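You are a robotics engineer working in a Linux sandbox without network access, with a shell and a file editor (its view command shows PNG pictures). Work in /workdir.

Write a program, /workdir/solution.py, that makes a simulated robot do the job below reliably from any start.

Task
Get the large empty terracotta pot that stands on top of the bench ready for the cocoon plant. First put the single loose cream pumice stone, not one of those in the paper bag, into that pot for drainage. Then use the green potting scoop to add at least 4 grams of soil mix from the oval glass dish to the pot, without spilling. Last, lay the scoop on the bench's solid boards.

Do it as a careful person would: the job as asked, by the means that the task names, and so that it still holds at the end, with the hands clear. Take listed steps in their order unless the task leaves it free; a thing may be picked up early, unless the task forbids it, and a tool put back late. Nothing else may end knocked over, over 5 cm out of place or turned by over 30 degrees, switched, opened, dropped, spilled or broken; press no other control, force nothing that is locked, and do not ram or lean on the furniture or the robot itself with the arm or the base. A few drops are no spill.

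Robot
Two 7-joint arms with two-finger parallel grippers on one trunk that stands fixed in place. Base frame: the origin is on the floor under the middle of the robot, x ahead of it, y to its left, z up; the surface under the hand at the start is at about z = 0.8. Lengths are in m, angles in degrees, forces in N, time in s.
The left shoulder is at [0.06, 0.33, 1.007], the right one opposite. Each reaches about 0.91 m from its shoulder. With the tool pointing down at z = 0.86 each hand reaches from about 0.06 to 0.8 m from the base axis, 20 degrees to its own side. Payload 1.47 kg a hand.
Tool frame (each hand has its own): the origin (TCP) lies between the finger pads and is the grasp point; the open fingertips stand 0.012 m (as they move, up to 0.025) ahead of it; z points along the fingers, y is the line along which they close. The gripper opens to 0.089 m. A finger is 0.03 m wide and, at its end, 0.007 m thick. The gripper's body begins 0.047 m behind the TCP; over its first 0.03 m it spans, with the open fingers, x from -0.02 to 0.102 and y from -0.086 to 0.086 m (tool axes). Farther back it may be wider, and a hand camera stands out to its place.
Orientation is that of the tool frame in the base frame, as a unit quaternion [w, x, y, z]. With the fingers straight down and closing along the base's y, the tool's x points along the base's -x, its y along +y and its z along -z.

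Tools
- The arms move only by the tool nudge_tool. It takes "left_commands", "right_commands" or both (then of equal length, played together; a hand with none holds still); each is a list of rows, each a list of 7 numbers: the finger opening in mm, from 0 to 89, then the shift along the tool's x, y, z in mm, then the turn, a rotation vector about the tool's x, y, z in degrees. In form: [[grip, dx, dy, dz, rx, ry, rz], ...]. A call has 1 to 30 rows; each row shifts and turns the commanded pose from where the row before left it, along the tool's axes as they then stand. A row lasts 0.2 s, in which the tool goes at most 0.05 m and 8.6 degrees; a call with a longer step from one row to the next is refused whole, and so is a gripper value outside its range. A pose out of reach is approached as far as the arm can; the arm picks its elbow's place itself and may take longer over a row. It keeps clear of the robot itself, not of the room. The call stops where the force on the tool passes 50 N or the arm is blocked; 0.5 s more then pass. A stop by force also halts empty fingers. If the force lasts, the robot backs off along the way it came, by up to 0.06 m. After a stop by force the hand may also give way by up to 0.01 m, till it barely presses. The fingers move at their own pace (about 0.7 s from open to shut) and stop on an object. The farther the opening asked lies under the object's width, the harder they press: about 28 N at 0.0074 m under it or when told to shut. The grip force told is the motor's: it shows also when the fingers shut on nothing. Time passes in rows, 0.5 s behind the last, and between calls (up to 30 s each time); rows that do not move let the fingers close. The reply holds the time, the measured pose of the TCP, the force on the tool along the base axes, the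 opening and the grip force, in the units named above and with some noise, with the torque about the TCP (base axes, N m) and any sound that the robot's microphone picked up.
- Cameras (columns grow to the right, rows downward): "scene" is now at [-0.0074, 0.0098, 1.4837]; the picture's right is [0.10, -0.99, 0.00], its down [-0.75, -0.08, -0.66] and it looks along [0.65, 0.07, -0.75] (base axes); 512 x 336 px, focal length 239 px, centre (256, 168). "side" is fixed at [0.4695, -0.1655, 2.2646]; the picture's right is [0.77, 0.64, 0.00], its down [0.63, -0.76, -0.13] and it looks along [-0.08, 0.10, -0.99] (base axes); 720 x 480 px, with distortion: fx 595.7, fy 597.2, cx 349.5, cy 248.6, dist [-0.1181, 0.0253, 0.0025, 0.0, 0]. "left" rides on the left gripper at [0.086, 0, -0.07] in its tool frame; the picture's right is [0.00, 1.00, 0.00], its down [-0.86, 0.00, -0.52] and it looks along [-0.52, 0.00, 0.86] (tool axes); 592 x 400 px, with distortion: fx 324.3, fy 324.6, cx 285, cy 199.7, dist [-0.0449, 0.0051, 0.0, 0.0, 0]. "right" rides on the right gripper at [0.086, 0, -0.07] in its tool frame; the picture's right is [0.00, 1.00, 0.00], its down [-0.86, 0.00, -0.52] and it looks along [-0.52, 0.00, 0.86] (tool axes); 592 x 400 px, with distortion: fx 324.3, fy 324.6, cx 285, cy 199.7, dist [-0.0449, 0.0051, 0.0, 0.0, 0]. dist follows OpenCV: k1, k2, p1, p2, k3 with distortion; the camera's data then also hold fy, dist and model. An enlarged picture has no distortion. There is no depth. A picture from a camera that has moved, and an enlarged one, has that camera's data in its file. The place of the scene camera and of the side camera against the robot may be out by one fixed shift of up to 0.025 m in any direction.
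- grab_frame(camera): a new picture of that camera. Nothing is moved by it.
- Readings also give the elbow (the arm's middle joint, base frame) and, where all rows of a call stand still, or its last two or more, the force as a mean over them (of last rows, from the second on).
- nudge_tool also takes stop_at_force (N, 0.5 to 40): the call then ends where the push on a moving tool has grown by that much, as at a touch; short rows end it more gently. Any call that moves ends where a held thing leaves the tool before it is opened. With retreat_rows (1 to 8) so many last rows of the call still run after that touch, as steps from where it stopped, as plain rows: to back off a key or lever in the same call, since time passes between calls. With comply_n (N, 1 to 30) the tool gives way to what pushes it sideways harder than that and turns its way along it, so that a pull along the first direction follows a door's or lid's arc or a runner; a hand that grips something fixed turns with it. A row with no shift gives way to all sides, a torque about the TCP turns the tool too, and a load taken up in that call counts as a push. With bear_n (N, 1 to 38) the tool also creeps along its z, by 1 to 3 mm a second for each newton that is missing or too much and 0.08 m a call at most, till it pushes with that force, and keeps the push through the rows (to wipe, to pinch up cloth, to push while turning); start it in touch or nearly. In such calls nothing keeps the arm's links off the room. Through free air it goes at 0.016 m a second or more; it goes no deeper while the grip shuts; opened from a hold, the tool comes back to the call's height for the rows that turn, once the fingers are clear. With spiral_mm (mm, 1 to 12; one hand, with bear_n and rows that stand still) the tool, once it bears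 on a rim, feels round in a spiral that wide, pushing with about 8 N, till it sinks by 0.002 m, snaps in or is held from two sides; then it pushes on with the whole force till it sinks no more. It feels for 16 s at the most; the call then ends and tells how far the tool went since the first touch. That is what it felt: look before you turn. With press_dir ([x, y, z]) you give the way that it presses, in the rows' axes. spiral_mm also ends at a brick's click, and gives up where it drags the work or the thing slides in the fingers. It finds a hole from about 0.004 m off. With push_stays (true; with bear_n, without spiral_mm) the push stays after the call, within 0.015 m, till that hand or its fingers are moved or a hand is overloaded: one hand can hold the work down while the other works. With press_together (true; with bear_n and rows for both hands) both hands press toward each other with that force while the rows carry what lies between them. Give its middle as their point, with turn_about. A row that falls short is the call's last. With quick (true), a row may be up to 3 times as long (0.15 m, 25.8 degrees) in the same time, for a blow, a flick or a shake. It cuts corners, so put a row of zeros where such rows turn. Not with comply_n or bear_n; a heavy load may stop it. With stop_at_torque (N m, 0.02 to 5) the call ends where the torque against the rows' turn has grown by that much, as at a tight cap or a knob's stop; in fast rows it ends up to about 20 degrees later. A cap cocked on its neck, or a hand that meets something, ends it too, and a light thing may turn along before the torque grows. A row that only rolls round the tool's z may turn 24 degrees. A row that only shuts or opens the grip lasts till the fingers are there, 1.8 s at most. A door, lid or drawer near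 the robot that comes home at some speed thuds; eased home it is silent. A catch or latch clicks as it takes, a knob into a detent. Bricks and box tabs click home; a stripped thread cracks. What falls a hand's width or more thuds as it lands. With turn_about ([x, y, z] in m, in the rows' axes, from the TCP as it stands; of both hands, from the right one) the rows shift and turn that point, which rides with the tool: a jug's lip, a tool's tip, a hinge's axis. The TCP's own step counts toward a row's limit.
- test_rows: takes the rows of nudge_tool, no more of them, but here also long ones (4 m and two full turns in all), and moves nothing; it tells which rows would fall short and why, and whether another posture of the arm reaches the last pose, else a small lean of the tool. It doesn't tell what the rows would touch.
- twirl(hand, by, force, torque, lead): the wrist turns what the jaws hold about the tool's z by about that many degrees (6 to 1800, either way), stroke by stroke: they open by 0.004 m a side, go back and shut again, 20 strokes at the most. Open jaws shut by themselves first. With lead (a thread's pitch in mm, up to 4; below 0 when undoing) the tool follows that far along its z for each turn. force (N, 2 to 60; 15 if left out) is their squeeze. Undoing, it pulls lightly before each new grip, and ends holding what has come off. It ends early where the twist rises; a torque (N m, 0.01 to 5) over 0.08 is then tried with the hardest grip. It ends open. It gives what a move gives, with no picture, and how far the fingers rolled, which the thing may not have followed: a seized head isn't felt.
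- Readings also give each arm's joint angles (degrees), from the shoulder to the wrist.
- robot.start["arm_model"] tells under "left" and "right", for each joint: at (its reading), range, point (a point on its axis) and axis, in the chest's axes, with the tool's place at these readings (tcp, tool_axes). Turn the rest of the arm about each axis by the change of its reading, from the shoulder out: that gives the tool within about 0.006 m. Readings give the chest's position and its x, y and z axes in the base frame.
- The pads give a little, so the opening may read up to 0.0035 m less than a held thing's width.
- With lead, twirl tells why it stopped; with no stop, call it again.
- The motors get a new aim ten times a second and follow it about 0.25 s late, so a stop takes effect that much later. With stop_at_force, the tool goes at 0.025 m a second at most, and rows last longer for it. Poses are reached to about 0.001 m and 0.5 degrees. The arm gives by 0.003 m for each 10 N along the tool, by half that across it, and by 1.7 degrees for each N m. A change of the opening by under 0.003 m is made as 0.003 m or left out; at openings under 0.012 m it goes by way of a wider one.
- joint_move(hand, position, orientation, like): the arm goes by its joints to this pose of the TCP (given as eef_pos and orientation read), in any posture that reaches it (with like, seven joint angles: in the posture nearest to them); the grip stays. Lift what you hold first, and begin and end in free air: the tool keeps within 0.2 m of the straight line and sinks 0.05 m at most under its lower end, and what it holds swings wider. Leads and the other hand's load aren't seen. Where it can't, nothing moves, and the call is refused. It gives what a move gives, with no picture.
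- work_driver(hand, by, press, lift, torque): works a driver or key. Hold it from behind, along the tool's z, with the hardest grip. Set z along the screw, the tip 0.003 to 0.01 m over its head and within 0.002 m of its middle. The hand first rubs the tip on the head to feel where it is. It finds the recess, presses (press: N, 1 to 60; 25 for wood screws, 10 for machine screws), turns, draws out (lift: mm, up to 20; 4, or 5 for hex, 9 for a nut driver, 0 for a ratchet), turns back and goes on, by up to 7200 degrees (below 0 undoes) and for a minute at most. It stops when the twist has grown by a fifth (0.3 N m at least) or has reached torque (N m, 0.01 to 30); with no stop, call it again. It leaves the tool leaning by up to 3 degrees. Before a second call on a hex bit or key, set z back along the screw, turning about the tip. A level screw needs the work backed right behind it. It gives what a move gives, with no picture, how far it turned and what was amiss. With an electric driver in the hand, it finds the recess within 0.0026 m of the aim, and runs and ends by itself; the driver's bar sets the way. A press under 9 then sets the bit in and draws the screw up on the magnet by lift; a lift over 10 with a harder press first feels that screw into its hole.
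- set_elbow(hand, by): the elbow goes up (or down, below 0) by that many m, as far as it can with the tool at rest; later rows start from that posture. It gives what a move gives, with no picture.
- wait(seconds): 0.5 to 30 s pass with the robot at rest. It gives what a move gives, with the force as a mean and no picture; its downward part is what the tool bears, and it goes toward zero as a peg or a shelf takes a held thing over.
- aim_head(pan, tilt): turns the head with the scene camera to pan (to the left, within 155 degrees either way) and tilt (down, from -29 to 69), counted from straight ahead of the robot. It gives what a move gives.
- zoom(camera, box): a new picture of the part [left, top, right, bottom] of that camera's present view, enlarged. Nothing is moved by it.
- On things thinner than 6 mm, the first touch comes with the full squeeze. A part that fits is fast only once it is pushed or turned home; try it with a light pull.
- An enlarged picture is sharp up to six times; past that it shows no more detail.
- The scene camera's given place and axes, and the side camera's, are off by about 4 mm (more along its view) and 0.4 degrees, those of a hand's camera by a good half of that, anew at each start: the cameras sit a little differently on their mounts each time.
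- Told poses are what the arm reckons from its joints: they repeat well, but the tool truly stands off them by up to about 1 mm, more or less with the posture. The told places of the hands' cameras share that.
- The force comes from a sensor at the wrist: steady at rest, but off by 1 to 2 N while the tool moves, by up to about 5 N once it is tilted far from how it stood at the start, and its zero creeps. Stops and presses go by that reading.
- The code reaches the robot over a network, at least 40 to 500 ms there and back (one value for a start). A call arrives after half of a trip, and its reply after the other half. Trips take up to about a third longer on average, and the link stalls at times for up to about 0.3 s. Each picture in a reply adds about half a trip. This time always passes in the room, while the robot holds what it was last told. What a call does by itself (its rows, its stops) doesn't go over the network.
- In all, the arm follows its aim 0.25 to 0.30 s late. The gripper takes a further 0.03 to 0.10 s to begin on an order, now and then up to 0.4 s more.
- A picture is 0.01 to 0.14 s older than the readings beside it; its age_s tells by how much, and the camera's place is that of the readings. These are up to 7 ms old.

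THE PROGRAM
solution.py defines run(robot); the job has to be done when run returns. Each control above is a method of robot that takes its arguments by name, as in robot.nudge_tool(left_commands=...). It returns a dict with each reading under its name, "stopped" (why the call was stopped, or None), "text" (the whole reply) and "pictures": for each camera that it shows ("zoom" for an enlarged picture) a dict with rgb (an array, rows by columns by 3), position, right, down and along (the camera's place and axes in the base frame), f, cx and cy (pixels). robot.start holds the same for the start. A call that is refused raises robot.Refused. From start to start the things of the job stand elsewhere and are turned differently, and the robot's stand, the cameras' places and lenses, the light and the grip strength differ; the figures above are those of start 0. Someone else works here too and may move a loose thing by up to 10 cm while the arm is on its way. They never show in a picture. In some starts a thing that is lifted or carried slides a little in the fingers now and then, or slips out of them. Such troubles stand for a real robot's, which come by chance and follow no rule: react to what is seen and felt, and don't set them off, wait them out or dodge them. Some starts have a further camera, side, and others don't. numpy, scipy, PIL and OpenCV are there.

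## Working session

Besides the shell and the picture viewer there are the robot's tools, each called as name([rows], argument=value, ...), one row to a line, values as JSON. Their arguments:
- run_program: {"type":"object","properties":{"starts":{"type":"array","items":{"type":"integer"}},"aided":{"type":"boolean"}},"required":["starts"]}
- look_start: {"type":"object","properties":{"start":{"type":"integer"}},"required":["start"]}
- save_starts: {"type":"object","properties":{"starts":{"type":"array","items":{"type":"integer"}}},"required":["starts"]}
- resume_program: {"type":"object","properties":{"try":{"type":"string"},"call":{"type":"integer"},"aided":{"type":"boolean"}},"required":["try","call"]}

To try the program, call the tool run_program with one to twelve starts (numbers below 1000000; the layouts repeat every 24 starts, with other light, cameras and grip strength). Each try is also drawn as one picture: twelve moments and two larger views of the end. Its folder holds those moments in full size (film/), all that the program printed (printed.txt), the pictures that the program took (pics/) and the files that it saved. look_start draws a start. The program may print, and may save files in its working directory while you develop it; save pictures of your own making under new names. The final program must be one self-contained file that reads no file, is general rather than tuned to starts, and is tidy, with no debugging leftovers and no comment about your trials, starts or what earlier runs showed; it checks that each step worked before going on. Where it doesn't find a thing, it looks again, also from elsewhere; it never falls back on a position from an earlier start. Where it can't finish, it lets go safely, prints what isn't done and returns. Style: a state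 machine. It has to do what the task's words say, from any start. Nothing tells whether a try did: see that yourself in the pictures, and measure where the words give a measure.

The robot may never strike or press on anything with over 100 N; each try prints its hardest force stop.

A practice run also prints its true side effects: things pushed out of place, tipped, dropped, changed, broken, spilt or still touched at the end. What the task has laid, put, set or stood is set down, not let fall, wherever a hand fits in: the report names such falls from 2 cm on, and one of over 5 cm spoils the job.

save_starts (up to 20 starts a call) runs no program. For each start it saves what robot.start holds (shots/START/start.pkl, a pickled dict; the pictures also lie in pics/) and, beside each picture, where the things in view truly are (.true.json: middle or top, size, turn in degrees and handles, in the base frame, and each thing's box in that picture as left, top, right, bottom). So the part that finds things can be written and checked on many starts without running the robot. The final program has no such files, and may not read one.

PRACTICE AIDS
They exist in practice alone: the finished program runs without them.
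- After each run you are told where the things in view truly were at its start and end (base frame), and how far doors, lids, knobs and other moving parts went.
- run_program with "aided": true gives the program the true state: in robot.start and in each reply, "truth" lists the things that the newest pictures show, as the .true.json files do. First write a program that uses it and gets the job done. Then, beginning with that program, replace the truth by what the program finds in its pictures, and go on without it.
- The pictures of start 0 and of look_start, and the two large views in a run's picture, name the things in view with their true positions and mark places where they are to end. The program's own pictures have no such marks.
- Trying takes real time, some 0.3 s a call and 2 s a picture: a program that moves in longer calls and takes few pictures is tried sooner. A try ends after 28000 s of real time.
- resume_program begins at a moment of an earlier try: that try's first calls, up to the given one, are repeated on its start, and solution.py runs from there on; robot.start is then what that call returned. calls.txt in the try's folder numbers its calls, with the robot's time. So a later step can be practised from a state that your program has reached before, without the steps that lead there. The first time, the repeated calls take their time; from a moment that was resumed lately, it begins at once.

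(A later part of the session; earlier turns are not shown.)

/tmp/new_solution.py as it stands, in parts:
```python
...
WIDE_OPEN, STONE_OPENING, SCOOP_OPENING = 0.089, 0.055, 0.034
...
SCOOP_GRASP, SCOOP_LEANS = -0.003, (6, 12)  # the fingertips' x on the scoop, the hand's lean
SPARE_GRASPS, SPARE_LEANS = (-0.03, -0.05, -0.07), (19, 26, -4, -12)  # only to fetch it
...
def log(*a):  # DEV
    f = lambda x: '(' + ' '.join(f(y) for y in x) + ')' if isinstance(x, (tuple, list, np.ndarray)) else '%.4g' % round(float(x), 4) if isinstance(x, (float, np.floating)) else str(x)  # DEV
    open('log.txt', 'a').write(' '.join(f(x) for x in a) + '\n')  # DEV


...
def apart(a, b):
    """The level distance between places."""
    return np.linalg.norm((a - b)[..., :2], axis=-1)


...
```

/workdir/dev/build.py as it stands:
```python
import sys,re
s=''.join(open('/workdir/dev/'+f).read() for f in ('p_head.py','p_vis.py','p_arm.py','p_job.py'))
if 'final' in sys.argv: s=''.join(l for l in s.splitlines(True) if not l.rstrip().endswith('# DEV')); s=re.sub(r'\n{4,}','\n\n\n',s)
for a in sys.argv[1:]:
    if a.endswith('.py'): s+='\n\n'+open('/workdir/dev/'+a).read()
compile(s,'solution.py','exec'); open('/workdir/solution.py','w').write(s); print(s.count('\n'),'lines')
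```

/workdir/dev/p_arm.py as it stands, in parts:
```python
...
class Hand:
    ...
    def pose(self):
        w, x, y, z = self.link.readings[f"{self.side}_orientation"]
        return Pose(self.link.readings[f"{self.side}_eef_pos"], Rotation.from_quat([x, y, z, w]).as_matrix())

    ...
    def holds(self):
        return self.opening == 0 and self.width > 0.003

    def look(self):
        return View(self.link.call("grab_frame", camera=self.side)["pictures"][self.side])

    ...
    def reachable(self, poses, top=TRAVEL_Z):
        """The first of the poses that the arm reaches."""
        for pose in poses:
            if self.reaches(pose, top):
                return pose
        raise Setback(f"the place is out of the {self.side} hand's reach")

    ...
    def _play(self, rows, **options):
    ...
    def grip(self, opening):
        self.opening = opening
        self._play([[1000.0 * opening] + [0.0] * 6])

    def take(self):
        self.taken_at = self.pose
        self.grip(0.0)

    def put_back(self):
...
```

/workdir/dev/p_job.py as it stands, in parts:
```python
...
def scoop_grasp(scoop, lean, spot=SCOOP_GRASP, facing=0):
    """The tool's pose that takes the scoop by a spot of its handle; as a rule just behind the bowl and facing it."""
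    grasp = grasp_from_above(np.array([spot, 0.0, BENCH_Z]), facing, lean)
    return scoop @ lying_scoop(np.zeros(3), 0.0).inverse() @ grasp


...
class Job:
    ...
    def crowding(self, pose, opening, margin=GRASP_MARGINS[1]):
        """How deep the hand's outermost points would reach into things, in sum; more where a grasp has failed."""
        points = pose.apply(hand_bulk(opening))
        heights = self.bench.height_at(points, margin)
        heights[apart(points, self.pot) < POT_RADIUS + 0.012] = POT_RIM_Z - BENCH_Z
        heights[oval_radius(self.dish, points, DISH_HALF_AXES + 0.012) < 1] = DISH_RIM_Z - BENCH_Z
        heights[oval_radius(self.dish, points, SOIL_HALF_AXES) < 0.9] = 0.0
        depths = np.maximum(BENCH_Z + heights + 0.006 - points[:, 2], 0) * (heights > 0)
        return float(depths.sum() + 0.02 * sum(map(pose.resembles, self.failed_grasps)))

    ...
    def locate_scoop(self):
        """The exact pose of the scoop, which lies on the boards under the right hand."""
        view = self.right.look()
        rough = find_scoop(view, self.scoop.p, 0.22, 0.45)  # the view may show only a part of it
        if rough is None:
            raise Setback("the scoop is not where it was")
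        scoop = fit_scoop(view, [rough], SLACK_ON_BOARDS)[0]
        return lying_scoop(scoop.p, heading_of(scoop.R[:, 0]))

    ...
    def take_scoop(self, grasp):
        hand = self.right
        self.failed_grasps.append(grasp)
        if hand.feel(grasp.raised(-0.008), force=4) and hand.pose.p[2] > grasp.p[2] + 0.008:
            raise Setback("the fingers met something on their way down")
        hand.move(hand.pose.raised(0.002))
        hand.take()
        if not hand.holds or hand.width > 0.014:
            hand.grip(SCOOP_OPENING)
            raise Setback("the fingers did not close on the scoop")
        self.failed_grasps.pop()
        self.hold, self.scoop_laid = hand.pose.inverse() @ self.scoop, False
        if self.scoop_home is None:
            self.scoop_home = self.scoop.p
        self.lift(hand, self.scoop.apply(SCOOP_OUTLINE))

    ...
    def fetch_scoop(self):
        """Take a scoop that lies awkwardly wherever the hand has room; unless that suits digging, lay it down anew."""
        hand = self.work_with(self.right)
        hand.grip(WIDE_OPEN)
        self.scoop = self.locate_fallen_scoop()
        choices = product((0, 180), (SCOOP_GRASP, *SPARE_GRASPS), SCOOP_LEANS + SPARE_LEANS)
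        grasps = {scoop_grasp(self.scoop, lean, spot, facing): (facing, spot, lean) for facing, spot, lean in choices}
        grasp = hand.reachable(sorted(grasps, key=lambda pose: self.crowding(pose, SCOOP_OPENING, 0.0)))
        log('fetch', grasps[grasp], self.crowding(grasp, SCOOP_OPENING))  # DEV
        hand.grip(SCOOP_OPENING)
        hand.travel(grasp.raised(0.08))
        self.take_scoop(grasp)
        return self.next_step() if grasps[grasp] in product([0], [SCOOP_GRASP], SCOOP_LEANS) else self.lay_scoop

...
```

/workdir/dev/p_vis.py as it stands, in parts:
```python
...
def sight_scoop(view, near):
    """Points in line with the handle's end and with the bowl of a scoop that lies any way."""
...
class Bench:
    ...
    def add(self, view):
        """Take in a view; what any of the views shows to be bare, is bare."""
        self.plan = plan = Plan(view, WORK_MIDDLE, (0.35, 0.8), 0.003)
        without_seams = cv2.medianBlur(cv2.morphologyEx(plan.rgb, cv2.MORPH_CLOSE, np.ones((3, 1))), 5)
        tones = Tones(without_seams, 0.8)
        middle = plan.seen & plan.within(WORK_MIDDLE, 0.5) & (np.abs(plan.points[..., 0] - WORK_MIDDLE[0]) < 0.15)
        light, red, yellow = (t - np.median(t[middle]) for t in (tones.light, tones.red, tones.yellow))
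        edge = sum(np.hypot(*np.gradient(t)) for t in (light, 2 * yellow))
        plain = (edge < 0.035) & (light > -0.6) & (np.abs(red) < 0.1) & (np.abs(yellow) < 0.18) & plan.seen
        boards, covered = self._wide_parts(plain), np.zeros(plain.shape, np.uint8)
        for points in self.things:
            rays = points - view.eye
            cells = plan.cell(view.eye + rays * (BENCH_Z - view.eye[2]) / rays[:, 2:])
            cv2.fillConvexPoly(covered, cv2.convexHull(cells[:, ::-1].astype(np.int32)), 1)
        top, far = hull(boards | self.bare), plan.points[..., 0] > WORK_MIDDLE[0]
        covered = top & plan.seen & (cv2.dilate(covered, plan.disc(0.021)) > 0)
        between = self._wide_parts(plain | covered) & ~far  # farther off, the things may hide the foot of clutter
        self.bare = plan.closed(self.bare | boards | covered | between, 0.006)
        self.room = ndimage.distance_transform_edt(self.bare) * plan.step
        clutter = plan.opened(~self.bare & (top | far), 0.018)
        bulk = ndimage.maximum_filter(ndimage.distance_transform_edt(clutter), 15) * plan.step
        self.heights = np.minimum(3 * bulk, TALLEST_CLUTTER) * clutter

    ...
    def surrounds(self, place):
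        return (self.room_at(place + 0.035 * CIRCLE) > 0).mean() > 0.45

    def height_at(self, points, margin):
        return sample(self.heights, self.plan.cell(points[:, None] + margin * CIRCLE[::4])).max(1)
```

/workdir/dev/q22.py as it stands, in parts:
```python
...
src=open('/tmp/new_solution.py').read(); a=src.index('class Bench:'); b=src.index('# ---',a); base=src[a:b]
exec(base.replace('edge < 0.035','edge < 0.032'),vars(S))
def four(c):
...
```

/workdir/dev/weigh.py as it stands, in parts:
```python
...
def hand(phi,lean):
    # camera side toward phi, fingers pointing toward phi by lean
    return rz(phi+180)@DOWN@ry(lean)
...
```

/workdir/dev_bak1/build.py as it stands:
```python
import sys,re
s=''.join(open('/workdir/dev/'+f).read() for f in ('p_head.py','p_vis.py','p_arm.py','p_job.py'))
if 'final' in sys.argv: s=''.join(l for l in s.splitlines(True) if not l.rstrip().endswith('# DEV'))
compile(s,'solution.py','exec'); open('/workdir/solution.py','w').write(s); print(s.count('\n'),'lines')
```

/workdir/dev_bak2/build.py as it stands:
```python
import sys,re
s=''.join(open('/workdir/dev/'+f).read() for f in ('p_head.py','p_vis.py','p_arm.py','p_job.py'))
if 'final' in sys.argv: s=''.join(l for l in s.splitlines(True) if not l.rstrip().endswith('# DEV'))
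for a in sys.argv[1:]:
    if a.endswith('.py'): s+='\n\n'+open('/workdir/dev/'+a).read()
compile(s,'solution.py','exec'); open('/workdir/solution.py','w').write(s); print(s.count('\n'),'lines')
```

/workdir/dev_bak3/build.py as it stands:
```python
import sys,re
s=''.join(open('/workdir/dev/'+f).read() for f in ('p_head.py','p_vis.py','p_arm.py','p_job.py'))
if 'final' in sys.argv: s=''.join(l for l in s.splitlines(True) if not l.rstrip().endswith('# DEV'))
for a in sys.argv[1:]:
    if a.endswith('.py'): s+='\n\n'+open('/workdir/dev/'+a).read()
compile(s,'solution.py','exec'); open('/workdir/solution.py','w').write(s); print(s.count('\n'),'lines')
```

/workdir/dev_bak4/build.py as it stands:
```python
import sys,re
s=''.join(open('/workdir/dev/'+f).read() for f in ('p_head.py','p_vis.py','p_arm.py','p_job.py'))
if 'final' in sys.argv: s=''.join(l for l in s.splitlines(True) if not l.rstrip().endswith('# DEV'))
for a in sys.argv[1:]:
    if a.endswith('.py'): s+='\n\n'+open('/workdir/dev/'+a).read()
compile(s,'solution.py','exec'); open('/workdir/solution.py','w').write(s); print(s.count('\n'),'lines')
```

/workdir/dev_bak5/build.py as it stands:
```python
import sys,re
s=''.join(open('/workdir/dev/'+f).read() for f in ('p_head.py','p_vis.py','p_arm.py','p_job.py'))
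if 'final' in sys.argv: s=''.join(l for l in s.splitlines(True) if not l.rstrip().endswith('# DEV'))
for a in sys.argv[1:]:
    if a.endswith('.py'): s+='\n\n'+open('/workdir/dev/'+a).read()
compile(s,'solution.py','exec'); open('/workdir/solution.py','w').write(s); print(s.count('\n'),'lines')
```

```bash
cd /workdir/dev; python - <<'E'
def sub(f,a,b):
    s=open(f).read(); assert s.count(a)==1,(f,a,s.count(a)); open(f,'w').write(s.replace(a,b))
sub('p_vis.py','edge < 0.035','edge < 0.032')
sub('p_vis.py','.mean() > 0.45\n\n    def height_at','.mean() > 0.35\n\n    def height_at')
sub('p_arm.py','return self.opening == 0 and self.width > 0.003','return self.taken_at is not None and self.width > 0.003')
sub('p_arm.py','''        self.opening = opening
        self._play([[1000.0 * opening] + [0.0] * 6])

    def take(self):
        self.taken_at = self.pose
        self.grip(0.0)
''','''        self.opening, self.taken_at = opening, None
        self._play([[1000.0 * opening] + [0.0] * 6])

    def take(self):
        self.grip(0.0)
        self.taken_at = self.pose
''')
sub('p_job.py','''        return float(depths.sum() + 0.02 * sum(map(pose.resembles, self.failed_grasps)))''',
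'''        return float(depths.sum() + 0.05 * sum(apart(pose.p, place) < 0.015 for place in self.failed_grasps))''')
sub('p_job.py','self.failed_grasps.append(grasp)','self.failed_grasps.append(grasp.p)')
sub('p_job.py','''        self.failed_grasps.pop()
''','''        if hand.width > 0.008:  # a thinner pinch may not last, and is not to be repeated
            self.failed_grasps.pop()
''')
sub('p_job.py','''            view = self.right.look()
            return view, sight_scoop(view, place)
''','''            view = self.right.look()
            with suppress(Setback):
                self.bench.add(view)
            return view, sight_scoop(view, place)
''')
sub('p_job.py','''        choices = product((0, 180), (SCOOP_GRASP, *SPARE_GRASPS), SCOOP_LEANS + SPARE_LEANS)
        grasps = {scoop_grasp(self.scoop, lean, spot, facing): (facing, spot, lean) for facing, spot, lean in choices}
        grasp = hand.reachable(sorted(grasps, key=lambda pose: self.crowding(pose, SCOOP_OPENING, 0.0)))
        log('fetch', grasps[grasp], self.crowding(grasp, SCOOP_OPENING))  # DEV
''','''        choices = product((SCOOP_GRASP, *SPARE_GRASPS), (0, 180), SCOOP_LEANS + SPARE_LEANS)
        grasps = {scoop_grasp(self.scoop, lean, spot, facing): (spot, facing, lean) for spot, facing, lean in choices}

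        def cost(pose):
            return self.crowding(pose, SCOOP_OPENING, 0.0) + 0.3 * (SCOOP_GRASP - grasps[pose][0])

        grasp = hand.reachable(sorted(grasps, key=cost))
        log('fetch', grasps[grasp], cost(grasp), self.crowding(grasp, SCOOP_OPENING))  # DEV
''')
sub('p_job.py','product([0], [SCOOP_GRASP], SCOOP_LEANS)','product([SCOOP_GRASP], [0], SCOOP_LEANS)')
E
grep -n "failed_grasps\|taken_at\|\.opening" p_*.py; R=../runs/052_start447; ls $R/pics | grep png | tr '\n' ' '; sed -n 50,75p $R/calls.txt | tr '\n' ';'
```

```text
p_arm.py:74:        self.opening, self.taken_at = WIDE_OPEN, None
p_arm.py:91:        return self.taken_at is not None and self.width > 0.003
p_arm.py:119:                rows.append([1000.0 * self.opening, *(1000 * shift).tolist(), *(twist / count).tolist()])
p_arm.py:146:        self.opening, self.taken_at = opening, None
p_arm.py:151:        self.taken_at = self.pose
p_arm.py:156:            self.carry(self.taken_at.raised(CARRY_Z - BENCH_Z))
p_arm.py:157:            self.feel(self.taken_at.raised(-0.01), force=2.5)
p_job.py:43:        self.tried_places, self.tried_headings, self.failed_grasps = [], [], []
p_job.py:118:        return float(depths.sum() + 0.05 * sum(apart(pose.p, place) < 0.015 for place in self.failed_grasps))
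p_job.py:185:            if not hand.holds and hand.opening != WIDE_OPEN:
p_job.py:374:        self.failed_grasps.append(grasp.p)
p_job.py:383:            self.failed_grasps.pop()
p_job.py:402:            hand.opening = SCOOP_OPENING
p_job.py:509:        hand.opening = WIDE_OPEN
000_left.png 000_right.png 000_scene.png 000_side.png 005_scene.png 007_right.png 010_scene.png 011_zoom.png 015_left.png 021_left.png 023_left.png 033_left.png 045_left.png 046_left.png 050_scene.png 055_right.png 057_right.png 066_right.png 073_scene.png 076_right.png 079_right.png 093_right.png 100_right.png 106_right.png 108_right.png 116_right.png 119_right.png 121_scene.png 126_right.png 130_right.png 133_right.png 135_right.png 136_right.png 140_right.png 145_right.png 151_right.png 158_left.png 159_left.png 50 81.2 s nudge_tool;51 82.6 s nudge_tool;52 84.6 s nudge_tool;53 84.9 s grab_frame;54 88.9 s nudge_tool;55 90.5 s nudge_tool;56 91.9 s nudge_tool;57 94.4 s joint_move;58 94.7 s grab_frame;59 97.2 s nudge_tool;60 99.0 s joint_move;61 99.3 s grab_frame;62 100.7 s joint_move;63 101.0 s grab_frame;64 102.7 s nudge_tool;65 106.5 s joint_move;66 108.3 s nudge_tool;67 113.7 s nudge_tool;68 114.7 s nudge_tool;69 116.1 s nudge_tool;70 117.5 s nudge_tool;71 119.5 s nudge_tool;72 123.8 s nudge_tool;73 125.4 s nudge_tool;74 125.6 s grab_frame;75 127.3 s nudge_tool;
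```

View /workdir/runs/052_start447/film.png

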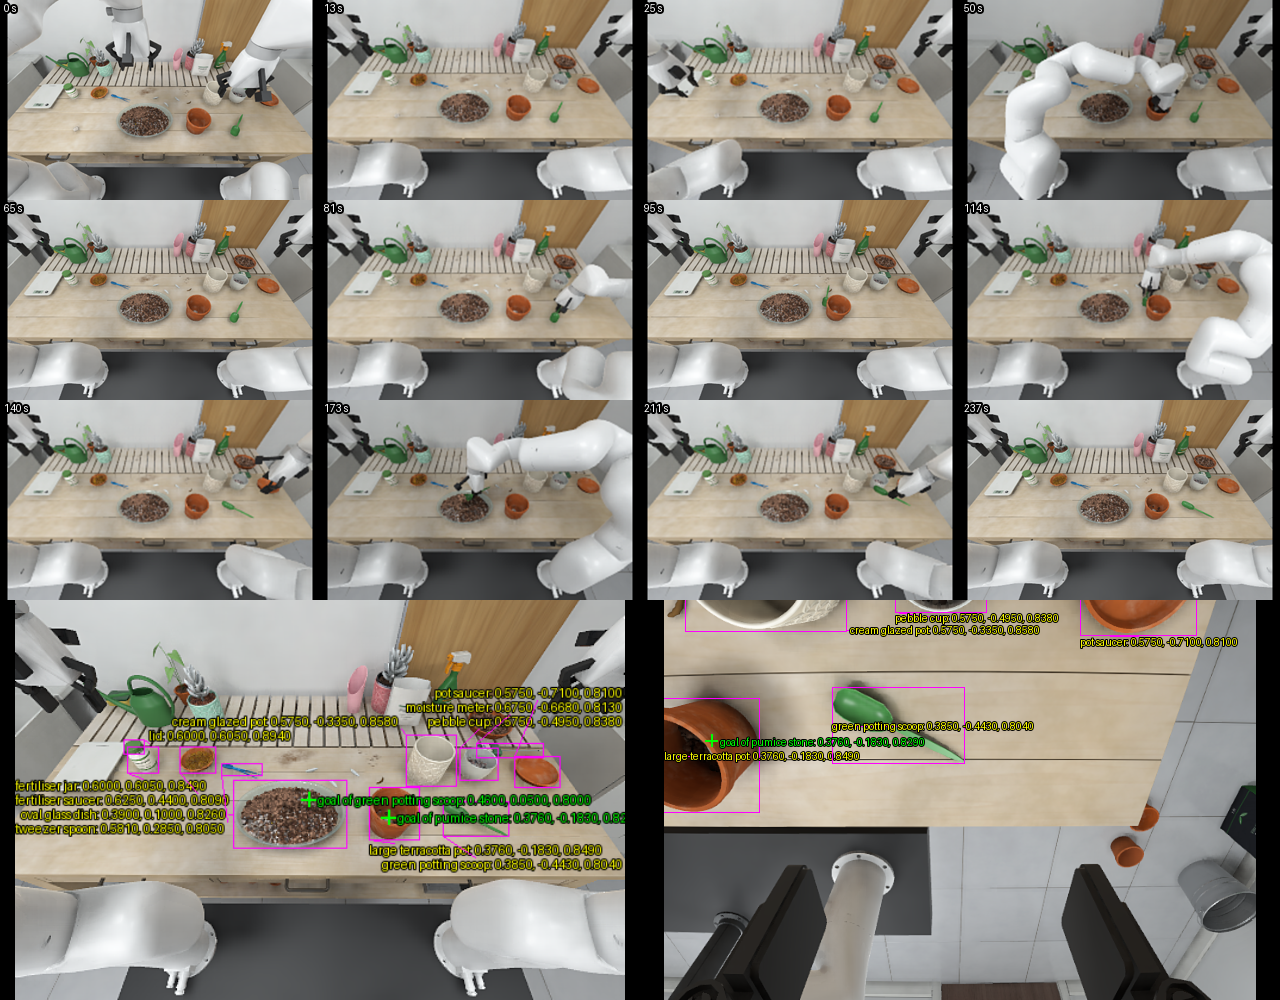

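```bash
cd /workdir/dev; python build.py
```

```text
1331 lines
```

run_program(starts=[449,473,497,521,545,329,444,438])

```text
start 449: the program ran to its end; ended at 173 s after 108 calls; force stops 0; side effects: none; picture: runs/054_start449/film.png
truly, at the start (base frame, m): pumice stone middle [0.237, 0.481, 0.811], turned 87.0 degrees; large terracotta pot middle [0.34, -0.113, 0.849], turned 61.0 degrees; green potting scoop middle [0.456, -0.363, 0.804], turned -78.0 degrees; oval glass dish middle [0.39, 0.15, 0.826], turned -90.0 degrees; potting bench top [0.46, 0.1, 0.8], turned -90.0 degrees; cocoon plant leaf middle [0.528, 0.022, 0.805], turned 40.0 degrees; cocoon plant leaf middle [0.583, 0.091, 0.805], turned -70.0 degrees; cocoon plant leaf middle [0.572, -0.053, 0.805], turned -140.0 degrees; tool drawer middle [0.416, 0.1, 0.705], slid to 0.0 (shut 0.0, open 0.32); sprung prong of the tweezer spoon middle [0.565, 0.311, 0.805], turned to -0.0 degrees (shut 0.0, open 15.0); shrivelled leaf middle [0.543, -0.132, 0.803], turned -55.0 degrees; cream glazed pot middle [0.575, -0.285, 0.858], turned -90.0 degrees; tweezer spoon middle [0.581, 0.335, 0.805], turned 70.0 degrees
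truly, at the end (base frame, m): pumice stone middle [0.337, -0.117, 0.818], turned -69.0 degrees; large terracotta pot middle [0.34, -0.113, 0.849], turned 61.0 degrees; green potting scoop middle [0.398, -0.363, 0.804], turned 60.0 degrees; oval glass dish middle [0.39, 0.15, 0.826], turned -90.0 degrees; potting bench top [0.46, 0.1, 0.8], turned -90.0 degrees; lid middle [0.6, 0.655, 0.894], turned -90.0 degrees; pebble cup middle [0.575, -0.445, 0.838], turned -90.0 degrees; fertiliser jar middle [0.6, 0.655, 0.849], turned -90.0 degrees; fertiliser saucer middle [0.625, 0.49, 0.809], turned -90.0 degrees; cream glazed pot middle [0.575, -0.285, 0.858], turned -90.0 degrees; pot saucer middle [0.575, -0.66, 0.81], turned -90.0 degrees; tweezer spoon middle [0.581, 0.335, 0.805], turned 70.0 degrees; sprung prong of the tweezer spoon middle [0.565, 0.311, 0.805], turned to -0.0 degrees (shut 0.0, open 15.0); moisture meter middle [0.675, -0.618, 0.813], turned -90.0 degrees
truly, parts that move: tool drawer slides from 0 (shut) to 320 (open) mm: 0 at the start, 0 to 0 on the way, 0 at the end; sprung prong of the tweezer spoon turns from 0 (shut) to 15 (open) degrees: -0 at the start, -0 to -0 on the way, -0 at the end; label drawer slides from 0 (shut) to 320 (open) mm: 0 at the start, 0 to 0 on the way, 0 at the end; kitchen scale tare button slides from 0 (shut) to 2 (open) mm: -0 at the start, -0 to -0 on the way, -0 at the end; cloth drawer slides from 0 (shut) to 320 (open) mm: 0 at the start, 0 to 0 on the way, 0 at the end
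fetch_scoop: the right hand lost what it held
soil area 35.6 poured 11.4 {'survey': 3, 'pick_scoop': 2, 'fetch_scoop': 2}
Done: the stone and the soil mix are in the pot, and the scoop lies on the bench.

start 473: the program ran to its end; ended at 251 s after 141 calls; force stops 0; side effects: none; picture: runs/054_start473/film.png
truly, at the start (base frame, m): pumice stone middle [0.237, 0.481, 0.811], turned 87.0 degrees; large terracotta pot middle [0.34, -0.113, 0.849], turned 61.0 degrees; green potting scoop middle [0.456, -0.363, 0.804], turned -78.0 degrees; oval glass dish middle [0.39, 0.15, 0.826], turned -90.0 degrees; potting bench top [0.46, 0.1, 0.8], turned -90.0 degrees; cocoon plant leaf middle [0.528, 0.022, 0.805], turned 40.0 degrees; shrivelled leaf middle [0.543, -0.132, 0.803], turned -55.0 degrees; cream glazed pot middle [0.575, -0.285, 0.858], turned -90.0 degrees; cocoon plant leaf middle [0.583, 0.091, 0.805], turned -70.0 degrees; cocoon plant leaf middle [0.572, -0.053, 0.805], turned -140.0 degrees; sprung prong of the tweezer spoon middle [0.565, 0.311, 0.805], turned to -0.0 degrees (shut 0.0, open 15.0); tool drawer middle [0.416, 0.1, 0.705], slid to 0.0 (shut 0.0, open 0.32); tweezer spoon middle [0.581, 0.335, 0.805], turned 70.0 degrees
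truly, at the end (base frame, m): pumice stone middle [0.311, -0.118, 0.815], turned -78.0 degrees; large terracotta pot middle [0.34, -0.113, 0.849], turned 61.0 degrees; green potting scoop middle [0.399, -0.396, 0.804], turned 61.0 degrees; oval glass dish middle [0.39, 0.15, 0.826], turned -90.0 degrees; potting bench top [0.46, 0.1, 0.8], turned -90.0 degrees; lid middle [0.6, 0.655, 0.894], turned -90.0 degrees; pebble cup middle [0.575, -0.445, 0.838], turned -90.0 degrees; fertiliser jar middle [0.6, 0.655, 0.849], turned -90.0 degrees; fertiliser saucer middle [0.625, 0.49, 0.809], turned -90.0 degrees; cream glazed pot middle [0.575, -0.285, 0.858], turned -90.0 degrees; tweezer spoon middle [0.581, 0.335, 0.805], turned 70.0 degrees; pot saucer middle [0.575, -0.66, 0.81], turned -90.0 degrees; sprung prong of the tweezer spoon middle [0.565, 0.311, 0.805], turned to -0.0 degrees (shut 0.0, open 15.0); moisture meter middle [0.675, -0.618, 0.813], turned -90.0 degrees
truly, parts that move: sprung prong of the tweezer spoon turns from 0 (shut) to 15 (open) degrees: -0 at the start, -0 to -0 on the way, -0 at the end; tool drawer slides from 0 (shut) to 320 (open) mm: 0 at the start, 0 to 0 on the way, 0 at the end; label drawer slides from 0 (shut) to 320 (open) mm: 0 at the start, 0 to 0 on the way, 0 at the end; kitchen scale tare button slides from 0 (shut) to 2 (open) mm: -0 at the start, -0 to -0 on the way, -0 at the end; cloth drawer slides from 0 (shut) to 320 (open) mm: 0 at the start, 0 to 0 on the way, 0 at the end
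fetch_scoop: the fingers did not close on the scoop
soil area 28.9 poured 13.4 {'survey': 3, 'pick_scoop': 3, 'fetch_scoop': 2, 'lay_scoop': 2}
Done: the stone and the soil mix are in the pot, and the scoop lies on the bench.

start 497: the program ran to its end; ended at 213 s after 130 calls; force stops 0; side effects: none; picture: runs/054_start497/film.png
truly, at the start (base frame, m): pumice stone middle [0.237, 0.481, 0.811], turned 87.0 degrees; large terracotta pot middle [0.34, -0.113, 0.849], turned 61.0 degrees; green potting scoop middle [0.456, -0.363, 0.804], turned -78.0 degrees; oval glass dish middle [0.39, 0.15, 0.826], turned -90.0 degrees; potting bench top [0.46, 0.1, 0.8], turned -90.0 degrees; shrivelled leaf middle [0.543, -0.132, 0.803], turned -55.0 degrees; cocoon plant leaf middle [0.528, 0.022, 0.805], turned 40.0 degrees; cream glazed pot middle [0.575, -0.285, 0.858], turned -90.0 degrees; cocoon plant leaf middle [0.583, 0.091, 0.805], turned -70.0 degrees; cocoon plant leaf middle [0.572, -0.053, 0.805], turned -140.0 degrees; sprung prong of the tweezer spoon middle [0.565, 0.311, 0.805], turned to -0.0 degrees (shut 0.0, open 15.0); tool drawer middle [0.416, 0.1, 0.705], slid to 0.0 (shut 0.0, open 0.32)
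truly, at the end (base frame, m): pumice stone middle [0.337, -0.1, 0.818], turned -9.0 degrees; large terracotta pot middle [0.34, -0.113, 0.849], turned 61.0 degrees; green potting scoop middle [0.398, -0.361, 0.804], turned 60.0 degrees; oval glass dish middle [0.39, 0.15, 0.826], turned -90.0 degrees; potting bench top [0.46, 0.1, 0.8], turned -90.0 degrees; lid middle [0.6, 0.655, 0.894], turned -90.0 degrees; pebble cup middle [0.575, -0.445, 0.838], turned -90.0 degrees; fertiliser jar middle [0.6, 0.655, 0.849], turned -90.0 degrees; fertiliser saucer middle [0.625, 0.49, 0.809], turned -90.0 degrees; cream glazed pot middle [0.575, -0.285, 0.858], turned -90.0 degrees; pot saucer middle [0.575, -0.66, 0.81], turned -90.0 degrees; tweezer spoon middle [0.581, 0.335, 0.805], turned 70.0 degrees; moisture meter middle [0.675, -0.618, 0.813], turned -90.0 degrees; sprung prong of the tweezer spoon middle [0.565, 0.311, 0.805], turned to -0.0 degrees (shut 0.0, open 15.0)
truly, parts that move: sprung prong of the tweezer spoon turns from 0 (shut) to 15 (open) degrees: -0 at the start, -0 to -0 on the way, -0 at the end; tool drawer slides from 0 (shut) to 320 (open) mm: 0 at the start, 0 to 0 on the way, 0 at the end; label drawer slides from 0 (shut) to 320 (open) mm: 0 at the start, 0 to 0 on the way, 0 at the end; kitchen scale tare button slides from 0 (shut) to 2 (open) mm: -0 at the start, -0 to -0 on the way, -0 at the end; cloth drawer slides from 0 (shut) to 320 (open) mm: 0 at the start, 0 to 0 on the way, 0 at the end
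fetch_scoop: the fingers did not close on the scoop
soil area 29.4 poured 11.4 {'survey': 3, 'pick_scoop': 3, 'fetch_scoop': 2, 'lay_scoop': 2}
Done: the stone and the soil mix are in the pot, and the scoop lies on the bench.

start 521: the program ran to its end; ended at 157 s after 90 calls; force stops 0; side effects: none; picture: runs/054_start521/film.png
truly, at the start (base frame, m): pumice stone middle [0.237, 0.481, 0.811], turned 87.0 degrees; large terracotta pot middle [0.34, -0.113, 0.849], turned 61.0 degrees; green potting scoop middle [0.456, -0.363, 0.804], turned -78.0 degrees; oval glass dish middle [0.39, 0.15, 0.826], turned -90.0 degrees; potting bench top [0.46, 0.1, 0.8], turned -90.0 degrees; shrivelled leaf middle [0.543, -0.132, 0.803], turned -55.0 degrees; cream glazed pot middle [0.575, -0.285, 0.858], turned -90.0 degrees; cocoon plant leaf middle [0.528, 0.022, 0.805], turned 40.0 degrees; cocoon plant leaf middle [0.572, -0.053, 0.805], turned -140.0 degrees
truly, at the end (base frame, m): pumice stone middle [0.34, -0.091, 0.816], turned 39.0 degrees; large terracotta pot middle [0.34, -0.113, 0.849], turned 61.0 degrees; green potting scoop middle [0.414, -0.378, 0.804], turned 60.0 degrees; oval glass dish middle [0.39, 0.15, 0.826], turned -90.0 degrees; potting bench top [0.46, 0.1, 0.8], turned -90.0 degrees; lid middle [0.6, 0.655, 0.894], turned -90.0 degrees; pebble cup middle [0.575, -0.445, 0.838], turned -90.0 degrees; fertiliser jar middle [0.6, 0.655, 0.849], turned -90.0 degrees; fertiliser saucer middle [0.625, 0.49, 0.809], turned -90.0 degrees; cream glazed pot middle [0.575, -0.285, 0.858], turned -90.0 degrees; tweezer spoon middle [0.581, 0.335, 0.805], turned 70.0 degrees; pot saucer middle [0.575, -0.66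, 0.81], turned -90.0 degrees; sprung prong of the tweezer spoon middle [0.565, 0.311, 0.805], turned to -0.0 degrees (shut 0.0, open 15.0); moisture meter middle [0.675, -0.618, 0.813], turned -90.0 degrees
truly, parts that move: sprung prong of the tweezer spoon turns from 0 (shut) to 15 (open) degrees: -0 at the start, -0 to -0 on the way, -0 at the end; label drawer slides from 0 (shut) to 320 (open) mm: 0 at the start, 0 to 0 on the way, 0 at the end; kitchen scale tare button slides from 0 (shut) to 2 (open) mm: -0 at the start, -0 to -0 on the way, -0 at the end; tool drawer slides from 0 (shut) to 320 (open) mm: 0 at the start, 0 to 0 on the way, 0 at the end; cloth drawer slides from 0 (shut) to 320 (open) mm: 0 at the start, 0 to 0 on the way, 0 at the end
soil area 30.1 poured 11.5 {'survey': 2}
Done: the stone and the soil mix are in the pot, and the scoop lies on the bench.

start 545: the program ran to its end; ended at 190 s after 100 calls; force stops 0; side effects: none; picture: runs/054_start545/film.png
truly, at the start (base frame, m): pumice stone middle [0.237, 0.481, 0.811], turned 87.0 degrees; large terracotta pot middle [0.34, -0.113, 0.849], turned 61.0 degrees; green potting scoop middle [0.456, -0.363, 0.804], turned -78.0 degrees; oval glass dish middle [0.39, 0.15, 0.826], turned -90.0 degrees; potting bench top [0.46, 0.1, 0.8], turned -90.0 degrees; cream glazed pot middle [0.575, -0.285, 0.858], turned -90.0 degrees; shrivelled leaf middle [0.543, -0.132, 0.803], turned -55.0 degrees; cocoon plant leaf middle [0.528, 0.022, 0.805], turned 40.0 degrees; cocoon plant leaf middle [0.583, 0.091, 0.805], turned -70.0 degrees; cocoon plant leaf middle [0.572, -0.053, 0.805], turned -140.0 degrees
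truly, at the end (base frame, m): pumice stone middle [0.311, -0.122, 0.815], turned -110.0 degrees; large terracotta pot middle [0.34, -0.113, 0.849], turned 61.0 degrees; green potting scoop middle [0.411, -0.406, 0.804], turned 60.0 degrees; oval glass dish middle [0.39, 0.15, 0.826], turned -90.0 degrees; potting bench top [0.46, 0.1, 0.8], turned -90.0 degrees; lid middle [0.6, 0.655, 0.894], turned -90.0 degrees; pebble cup middle [0.575, -0.445, 0.838], turned -90.0 degrees; fertiliser jar middle [0.6, 0.655, 0.849], turned -90.0 degrees; fertiliser saucer middle [0.625, 0.49, 0.809], turned -90.0 degrees; cream glazed pot middle [0.575, -0.285, 0.858], turned -90.0 degrees; tweezer spoon middle [0.581, 0.335, 0.805], turned 70.0 degrees; pot saucer middle [0.575, -0.66, 0.81], turned -90.0 degrees; sprung prong of the tweezer spoon middle [0.565, 0.311, 0.805], turned to -0.0 degrees (shut 0.0, open 15.0); moisture meter middle [0.675, -0.618, 0.813], turned -90.0 degrees
truly, parts that move: sprung prong of the tweezer spoon turns from 0 (shut) to 15 (open) degrees: -0 at the start, -0 to -0 on the way, -0 at the end; label drawer slides from 0 (shut) to 320 (open) mm: 0 at the start, 0 to 0 on the way, 0 at the end; kitchen scale tare button slides from 0 (shut) to 2 (open) mm: -0 at the start, -0 to -0 on the way, -0 at the end; tool drawer slides from 0 (shut) to 320 (open) mm: 0 at the start, 0 to 0 on the way, 0 at the end; cloth drawer slides from 0 (shut) to 320 (open) mm: 0 at the start, 0 to 0 on the way, 0 at the end
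soil area 37.9 poured 15.1 {'survey': 2}
Done: the stone and the soil mix are in the pot, and the scoop lies on the bench.

start 329: the program ran to its end; ended at 183 s after 107 calls; force stops 0; side effects: none; picture: runs/054_start329/film.png
truly, at the start (base frame, m): pumice stone middle [0.237, 0.481, 0.811], turned 87.0 degrees; large terracotta pot middle [0.34, -0.113, 0.849], turned 61.0 degrees; green potting scoop middle [0.456, -0.363, 0.804], turned -78.0 degrees; oval glass dish middle [0.39, 0.15, 0.826], turned -90.0 degrees; potting bench top [0.46, 0.1, 0.8], turned -90.0 degrees; cream glazed pot middle [0.575, -0.285, 0.858], turned -90.0 degrees; shrivelled leaf middle [0.543, -0.132, 0.803], turned -55.0 degrees; cocoon plant leaf middle [0.528, 0.022, 0.805], turned 40.0 degrees; cocoon plant leaf middle [0.583, 0.091, 0.805], turned -70.0 degrees; cocoon plant leaf middle [0.572, -0.053, 0.805], turned -140.0 degrees; sprung prong of the tweezer spoon middle [0.565, 0.311, 0.805], turned to -0.0 degrees (shut 0.0, open 15.0); tool drawer middle [0.416, 0.1, 0.705], slid to 0.0 (shut 0.0, open 0.32); tweezer spoon middle [0.581, 0.335, 0.805], turned 70.0 degrees; pebble cup middle [0.575, -0.445, 0.838], turned -90.0 degrees
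truly, at the end (base frame, m): pumice stone middle [0.314, -0.132, 0.815], turned -56.0 degrees; large terracotta pot middle [0.34, -0.113, 0.849], turned 61.0 degrees; green potting scoop middle [0.413, -0.423, 0.804], turned 60.0 degrees; oval glass dish middle [0.39, 0.15, 0.826], turned -90.0 degrees; potting bench top [0.46, 0.1, 0.8], turned -90.0 degrees; lid middle [0.6, 0.655, 0.894], turned -90.0 degrees; pebble cup middle [0.575, -0.445, 0.838], turned -90.0 degrees; fertiliser jar middle [0.6, 0.655, 0.849], turned -90.0 degrees; fertiliser saucer middle [0.625, 0.49, 0.809], turned -90.0 degrees; cream glazed pot middle [0.575, -0.285, 0.858], turned -90.0 degrees; tweezer spoon middle [0.581, 0.335, 0.805], turned 70.0 degrees; pot saucer middle [0.575, -0.66, 0.81], turned -90.0 degrees; sprung prong of the tweezer spoon middle [0.565, 0.311, 0.805], turned to -0.0 degrees (shut 0.0, open 15.0); moisture meter middle [0.675, -0.618, 0.813], turned -90.0 degrees
truly, parts that move: sprung prong of the tweezer spoon turns from 0 (shut) to 15 (open) degrees: -0 at the start, -0 to -0 on the way, -0 at the end; tool drawer slides from 0 (shut) to 320 (open) mm: 0 at the start, 0 to 0 on the way, 0 at the end; label drawer slides from 0 (shut) to 320 (open) mm: 0 at the start, 0 to 0 on the way, 0 at the end; kitchen scale tare button slides from 0 (shut) to 2 (open) mm: -0 at the start, -0 to -0 on the way, -0 at the end; cloth drawer slides from 0 (shut) to 320 (open) mm: 0 at the start, 0 to 0 on the way, 0 at the end; meter needle turns from -48 (shut) to 48 (open) degrees: -46 at the start, -46 to -46 on the way, -46 at the end
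pick_scoop: the right hand lost what it held
soil area 34.9 poured 12.1 {'survey': 3, 'pick_scoop': 2}
Done: the stone and the soil mix are in the pot, and the scoop lies on the bench.

start 444: the program ran to its end; ended at 190 s after 100 calls; force stops 0; side effects: none; picture: runs/054_start444/film.png
truly, at the start (base frame, m): pumice stone middle [0.409, 0.459, 0.811], turned 68.0 degrees; large terracotta pot middle [0.4, -0.1, 0.849], turned -90.0 degrees; green potting scoop middle [0.454, -0.341, 0.804], turned 82.0 degrees; oval glass dish middle [0.39, 0.15, 0.826], turned -90.0 degrees; potting bench top [0.46, 0.1, 0.8], turned -90.0 degrees; cream glazed pot middle [0.575, -0.285, 0.858], turned -90.0 degrees; shrivelled leaf middle [0.543, -0.132, 0.803], turned -55.0 degrees; sprung prong of the tweezer spoon middle [0.565, 0.311, 0.805], turned to -0.0 degrees (shut 0.0, open 15.0); cocoon plant leaf middle [0.583, 0.091, 0.805], turned -70.0 degrees; cocoon plant leaf middle [0.528, 0.022, 0.805], turned 40.0 degrees; tweezer spoon middle [0.581, 0.335, 0.805], turned 70.0 degrees; cocoon plant leaf middle [0.572, -0.053, 0.805], turned -140.0 degrees
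truly, at the end (base frame, m): pumice stone middle [0.378, -0.12, 0.819], turned -121.0 degrees; large terracotta pot middle [0.4, -0.1, 0.849], turned -90.0 degrees; green potting scoop middle [0.41, -0.385, 0.804], turned 60.0 degrees; oval glass dish middle [0.39, 0.15, 0.826], turned -90.0 degrees; potting bench top [0.46, 0.1, 0.8], turned -90.0 degrees; lid middle [0.6, 0.655, 0.894], turned -90.0 degrees; pebble cup middle [0.575, -0.445, 0.838], turned -90.0 degrees; fertiliser jar middle [0.6, 0.655, 0.849], turned -90.0 degrees; fertiliser saucer middle [0.625, 0.49, 0.809], turned -90.0 degrees; cream glazed pot middle [0.575, -0.285, 0.858], turned -90.0 degrees; tweezer spoon middle [0.581, 0.335, 0.805], turned 70.0 degrees; pot saucer middle [0.575, -0.66, 0.81], turned -90.0 degrees; sprung prong of the tweezer spoon middle [0.565, 0.311, 0.805], turned to -0.0 degrees (shut 0.0, open 15.0); moisture meter middle [0.675, -0.618, 0.813], turned -90.0 degrees
truly, parts that move: sprung prong of the tweezer spoon turns from 0 (shut) to 15 (open) degrees: -0 at the start, -0 to -0 on the way, -0 at the end; tool drawer slides from 0 (shut) to 320 (open) mm: 0 at the start, 0 to 0 on the way, 0 at the end; label drawer slides from 0 (shut) to 320 (open) mm: 0 at the start, 0 to 0 on the way, 0 at the end; kitchen scale tare button slides from 0 (shut) to 2 (open) mm: -0 at the start, -0 to -0 on the way, -0 at the end; cloth drawer slides from 0 (shut) to 320 (open) mm: 0 at the start, 0 to 0 on the way, 0 at the end
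soil area 32.5 poured 15.3 {'survey': 2}
Done: the stone and the soil mix are in the pot, and the scoop lies on the bench.

start 438: the program ran to its end; ended at 145 s after 90 calls; force stops 0; side effects: none; picture: runs/054_start438/film.png
truly, at the start (base frame, m): pumice stone middle [0.468, 0.358, 0.811], turned 89.0 degrees; large terracotta pot middle [0.471, -0.194, 0.849], turned -80.0 degrees; green potting scoop middle [0.395, -0.336, 0.804], turned -19.0 degrees; oval glass dish middle [0.369, 0.105, 0.826], turned -80.0 degrees; potting bench top [0.51, 0.05, 0.8], turned -90.0 degrees; cocoon plant leaf middle [0.578, -0.028, 0.805], turned 40.0 degrees
truly, at the end (base frame, m): pumice stone middle [0.493, -0.182, 0.815], turned 141.0 degrees; large terracotta pot middle [0.471, -0.194, 0.849], turned -80.0 degrees; green potting scoop middle [0.396, -0.441, 0.804], turned 60.0 degrees; oval glass dish middle [0.369, 0.105, 0.826], turned -80.0 degrees; potting bench top [0.51, 0.05, 0.8], turned -90.0 degrees; lid middle [0.65, 0.605, 0.894], turned -90.0 degrees; pebble cup middle [0.625, -0.495, 0.838], turned -90.0 degrees; fertiliser jar middle [0.65, 0.605, 0.849], turned -90.0 degrees; cream glazed pot middle [0.625, -0.335, 0.858], turned -90.0 degrees; fertiliser saucer middle [0.675, 0.44, 0.809], turned -90.0 degrees; kitchen scale tare button middle [0.559, 0.74, 0.819], slid to -0.0 (shut 0.0, open 0.002)
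truly, parts that move: kitchen scale tare button slides from 0 (shut) to 2 (open) mm: -0 at the start, -0 to -0 on the way, -0 at the end; sprung prong of the tweezer spoon turns from 0 (shut) to 15 (open) degrees: -0 at the start, -0 to -0 on the way, -0 at the end; label drawer slides from 0 (shut) to 320 (open) mm: 0 at the start, 0 to 0 on the way, 0 at the end; tool drawer slides from 0 (shut) to 320 (open) mm: 0 at the start, 0 to 0 on the way, 0 at the end; cloth drawer slides from 0 (shut) to 320 (open) mm: 0 at the start, 0 to 0 on the way, 0 at the end
soil area 31.0 poured 11.8 {'survey': 2}
Done: the stone and the soil mix are in the pot, and the scoop lies on the bench.
```

```bash
cd /workdir; for s in 449 473 497 521 545; do echo == $s; grep "^fetch\|^placed\|^lean\|!!" runs/054_start$s/log.txt | cut -c1-260; cat runs/054_start$s/printed.txt | head -20; done
```

```text
== 449
lean None
placed (0.456 -0.364 0.8109) -77.76 4.593
fetch (-0.003 0 6) 0 0.0098
!! the right hand lost what it held
lean None
placed (0.4438 -0.3232 0.8129) -75.13 4.226
fetch (-0.003 0 6) 0 0.0209
fetch_scoop: the right hand lost what it held
soil area 35.6 poured 11.4 {'survey': 3, 'pick_scoop': 2, 'fetch_scoop': 2}
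Done: the stone and the soil mix are in the pot, and the scoop lies on the bench.
== 473
lean None
placed (0.4593 -0.3675 0.8076) -78.34 5.457
fetch (-0.07 0 19) 0.0201 0.0321
!! the fingers did not close on the scoop
lean None
placed (0.4601 -0.3673 0.8062) -79.88 5.323
fetch (-0.003 0 -4) 0 0.0431
lean 6
fetch_scoop: the fingers did not close on the scoop
soil area 28.9 poured 13.4 {'survey': 3, 'pick_scoop': 3, 'fetch_scoop': 2, 'lay_scoop': 2}
Done: the stone and the soil mix are in the pot, and the scoop lies on the bench.
== 497
lean None
placed (0.4556 -0.3669 0.8083) -77.86 4.6
fetch (-0.07 0 19) 0.0201 0.0294
!! the fingers did not close on the scoop
lean None
placed (0.4557 -0.3664 0.8054) -77.6 4.896
fetch (-0.003 0 -4) 0 0.0385
lean 6
fetch_scoop: the fingers did not close on the scoop
soil area 29.4 poured 11.4 {'survey': 3, 'pick_scoop': 3, 'fetch_scoop': 2, 'lay_scoop': 2}
Done: the stone and the soil mix are in the pot, and the scoop lies on the bench.
== 521
lean 6
soil area 30.1 poured 11.5 {'survey': 2}
Done: the stone and the soil mix are in the pot, and the scoop lies on the bench.
== 545
lean 12
soil area 37.9 poured 15.1 {'survey': 2}
Done: the stone and the soil mix are in the pot, and the scoop lies on the bench.
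```

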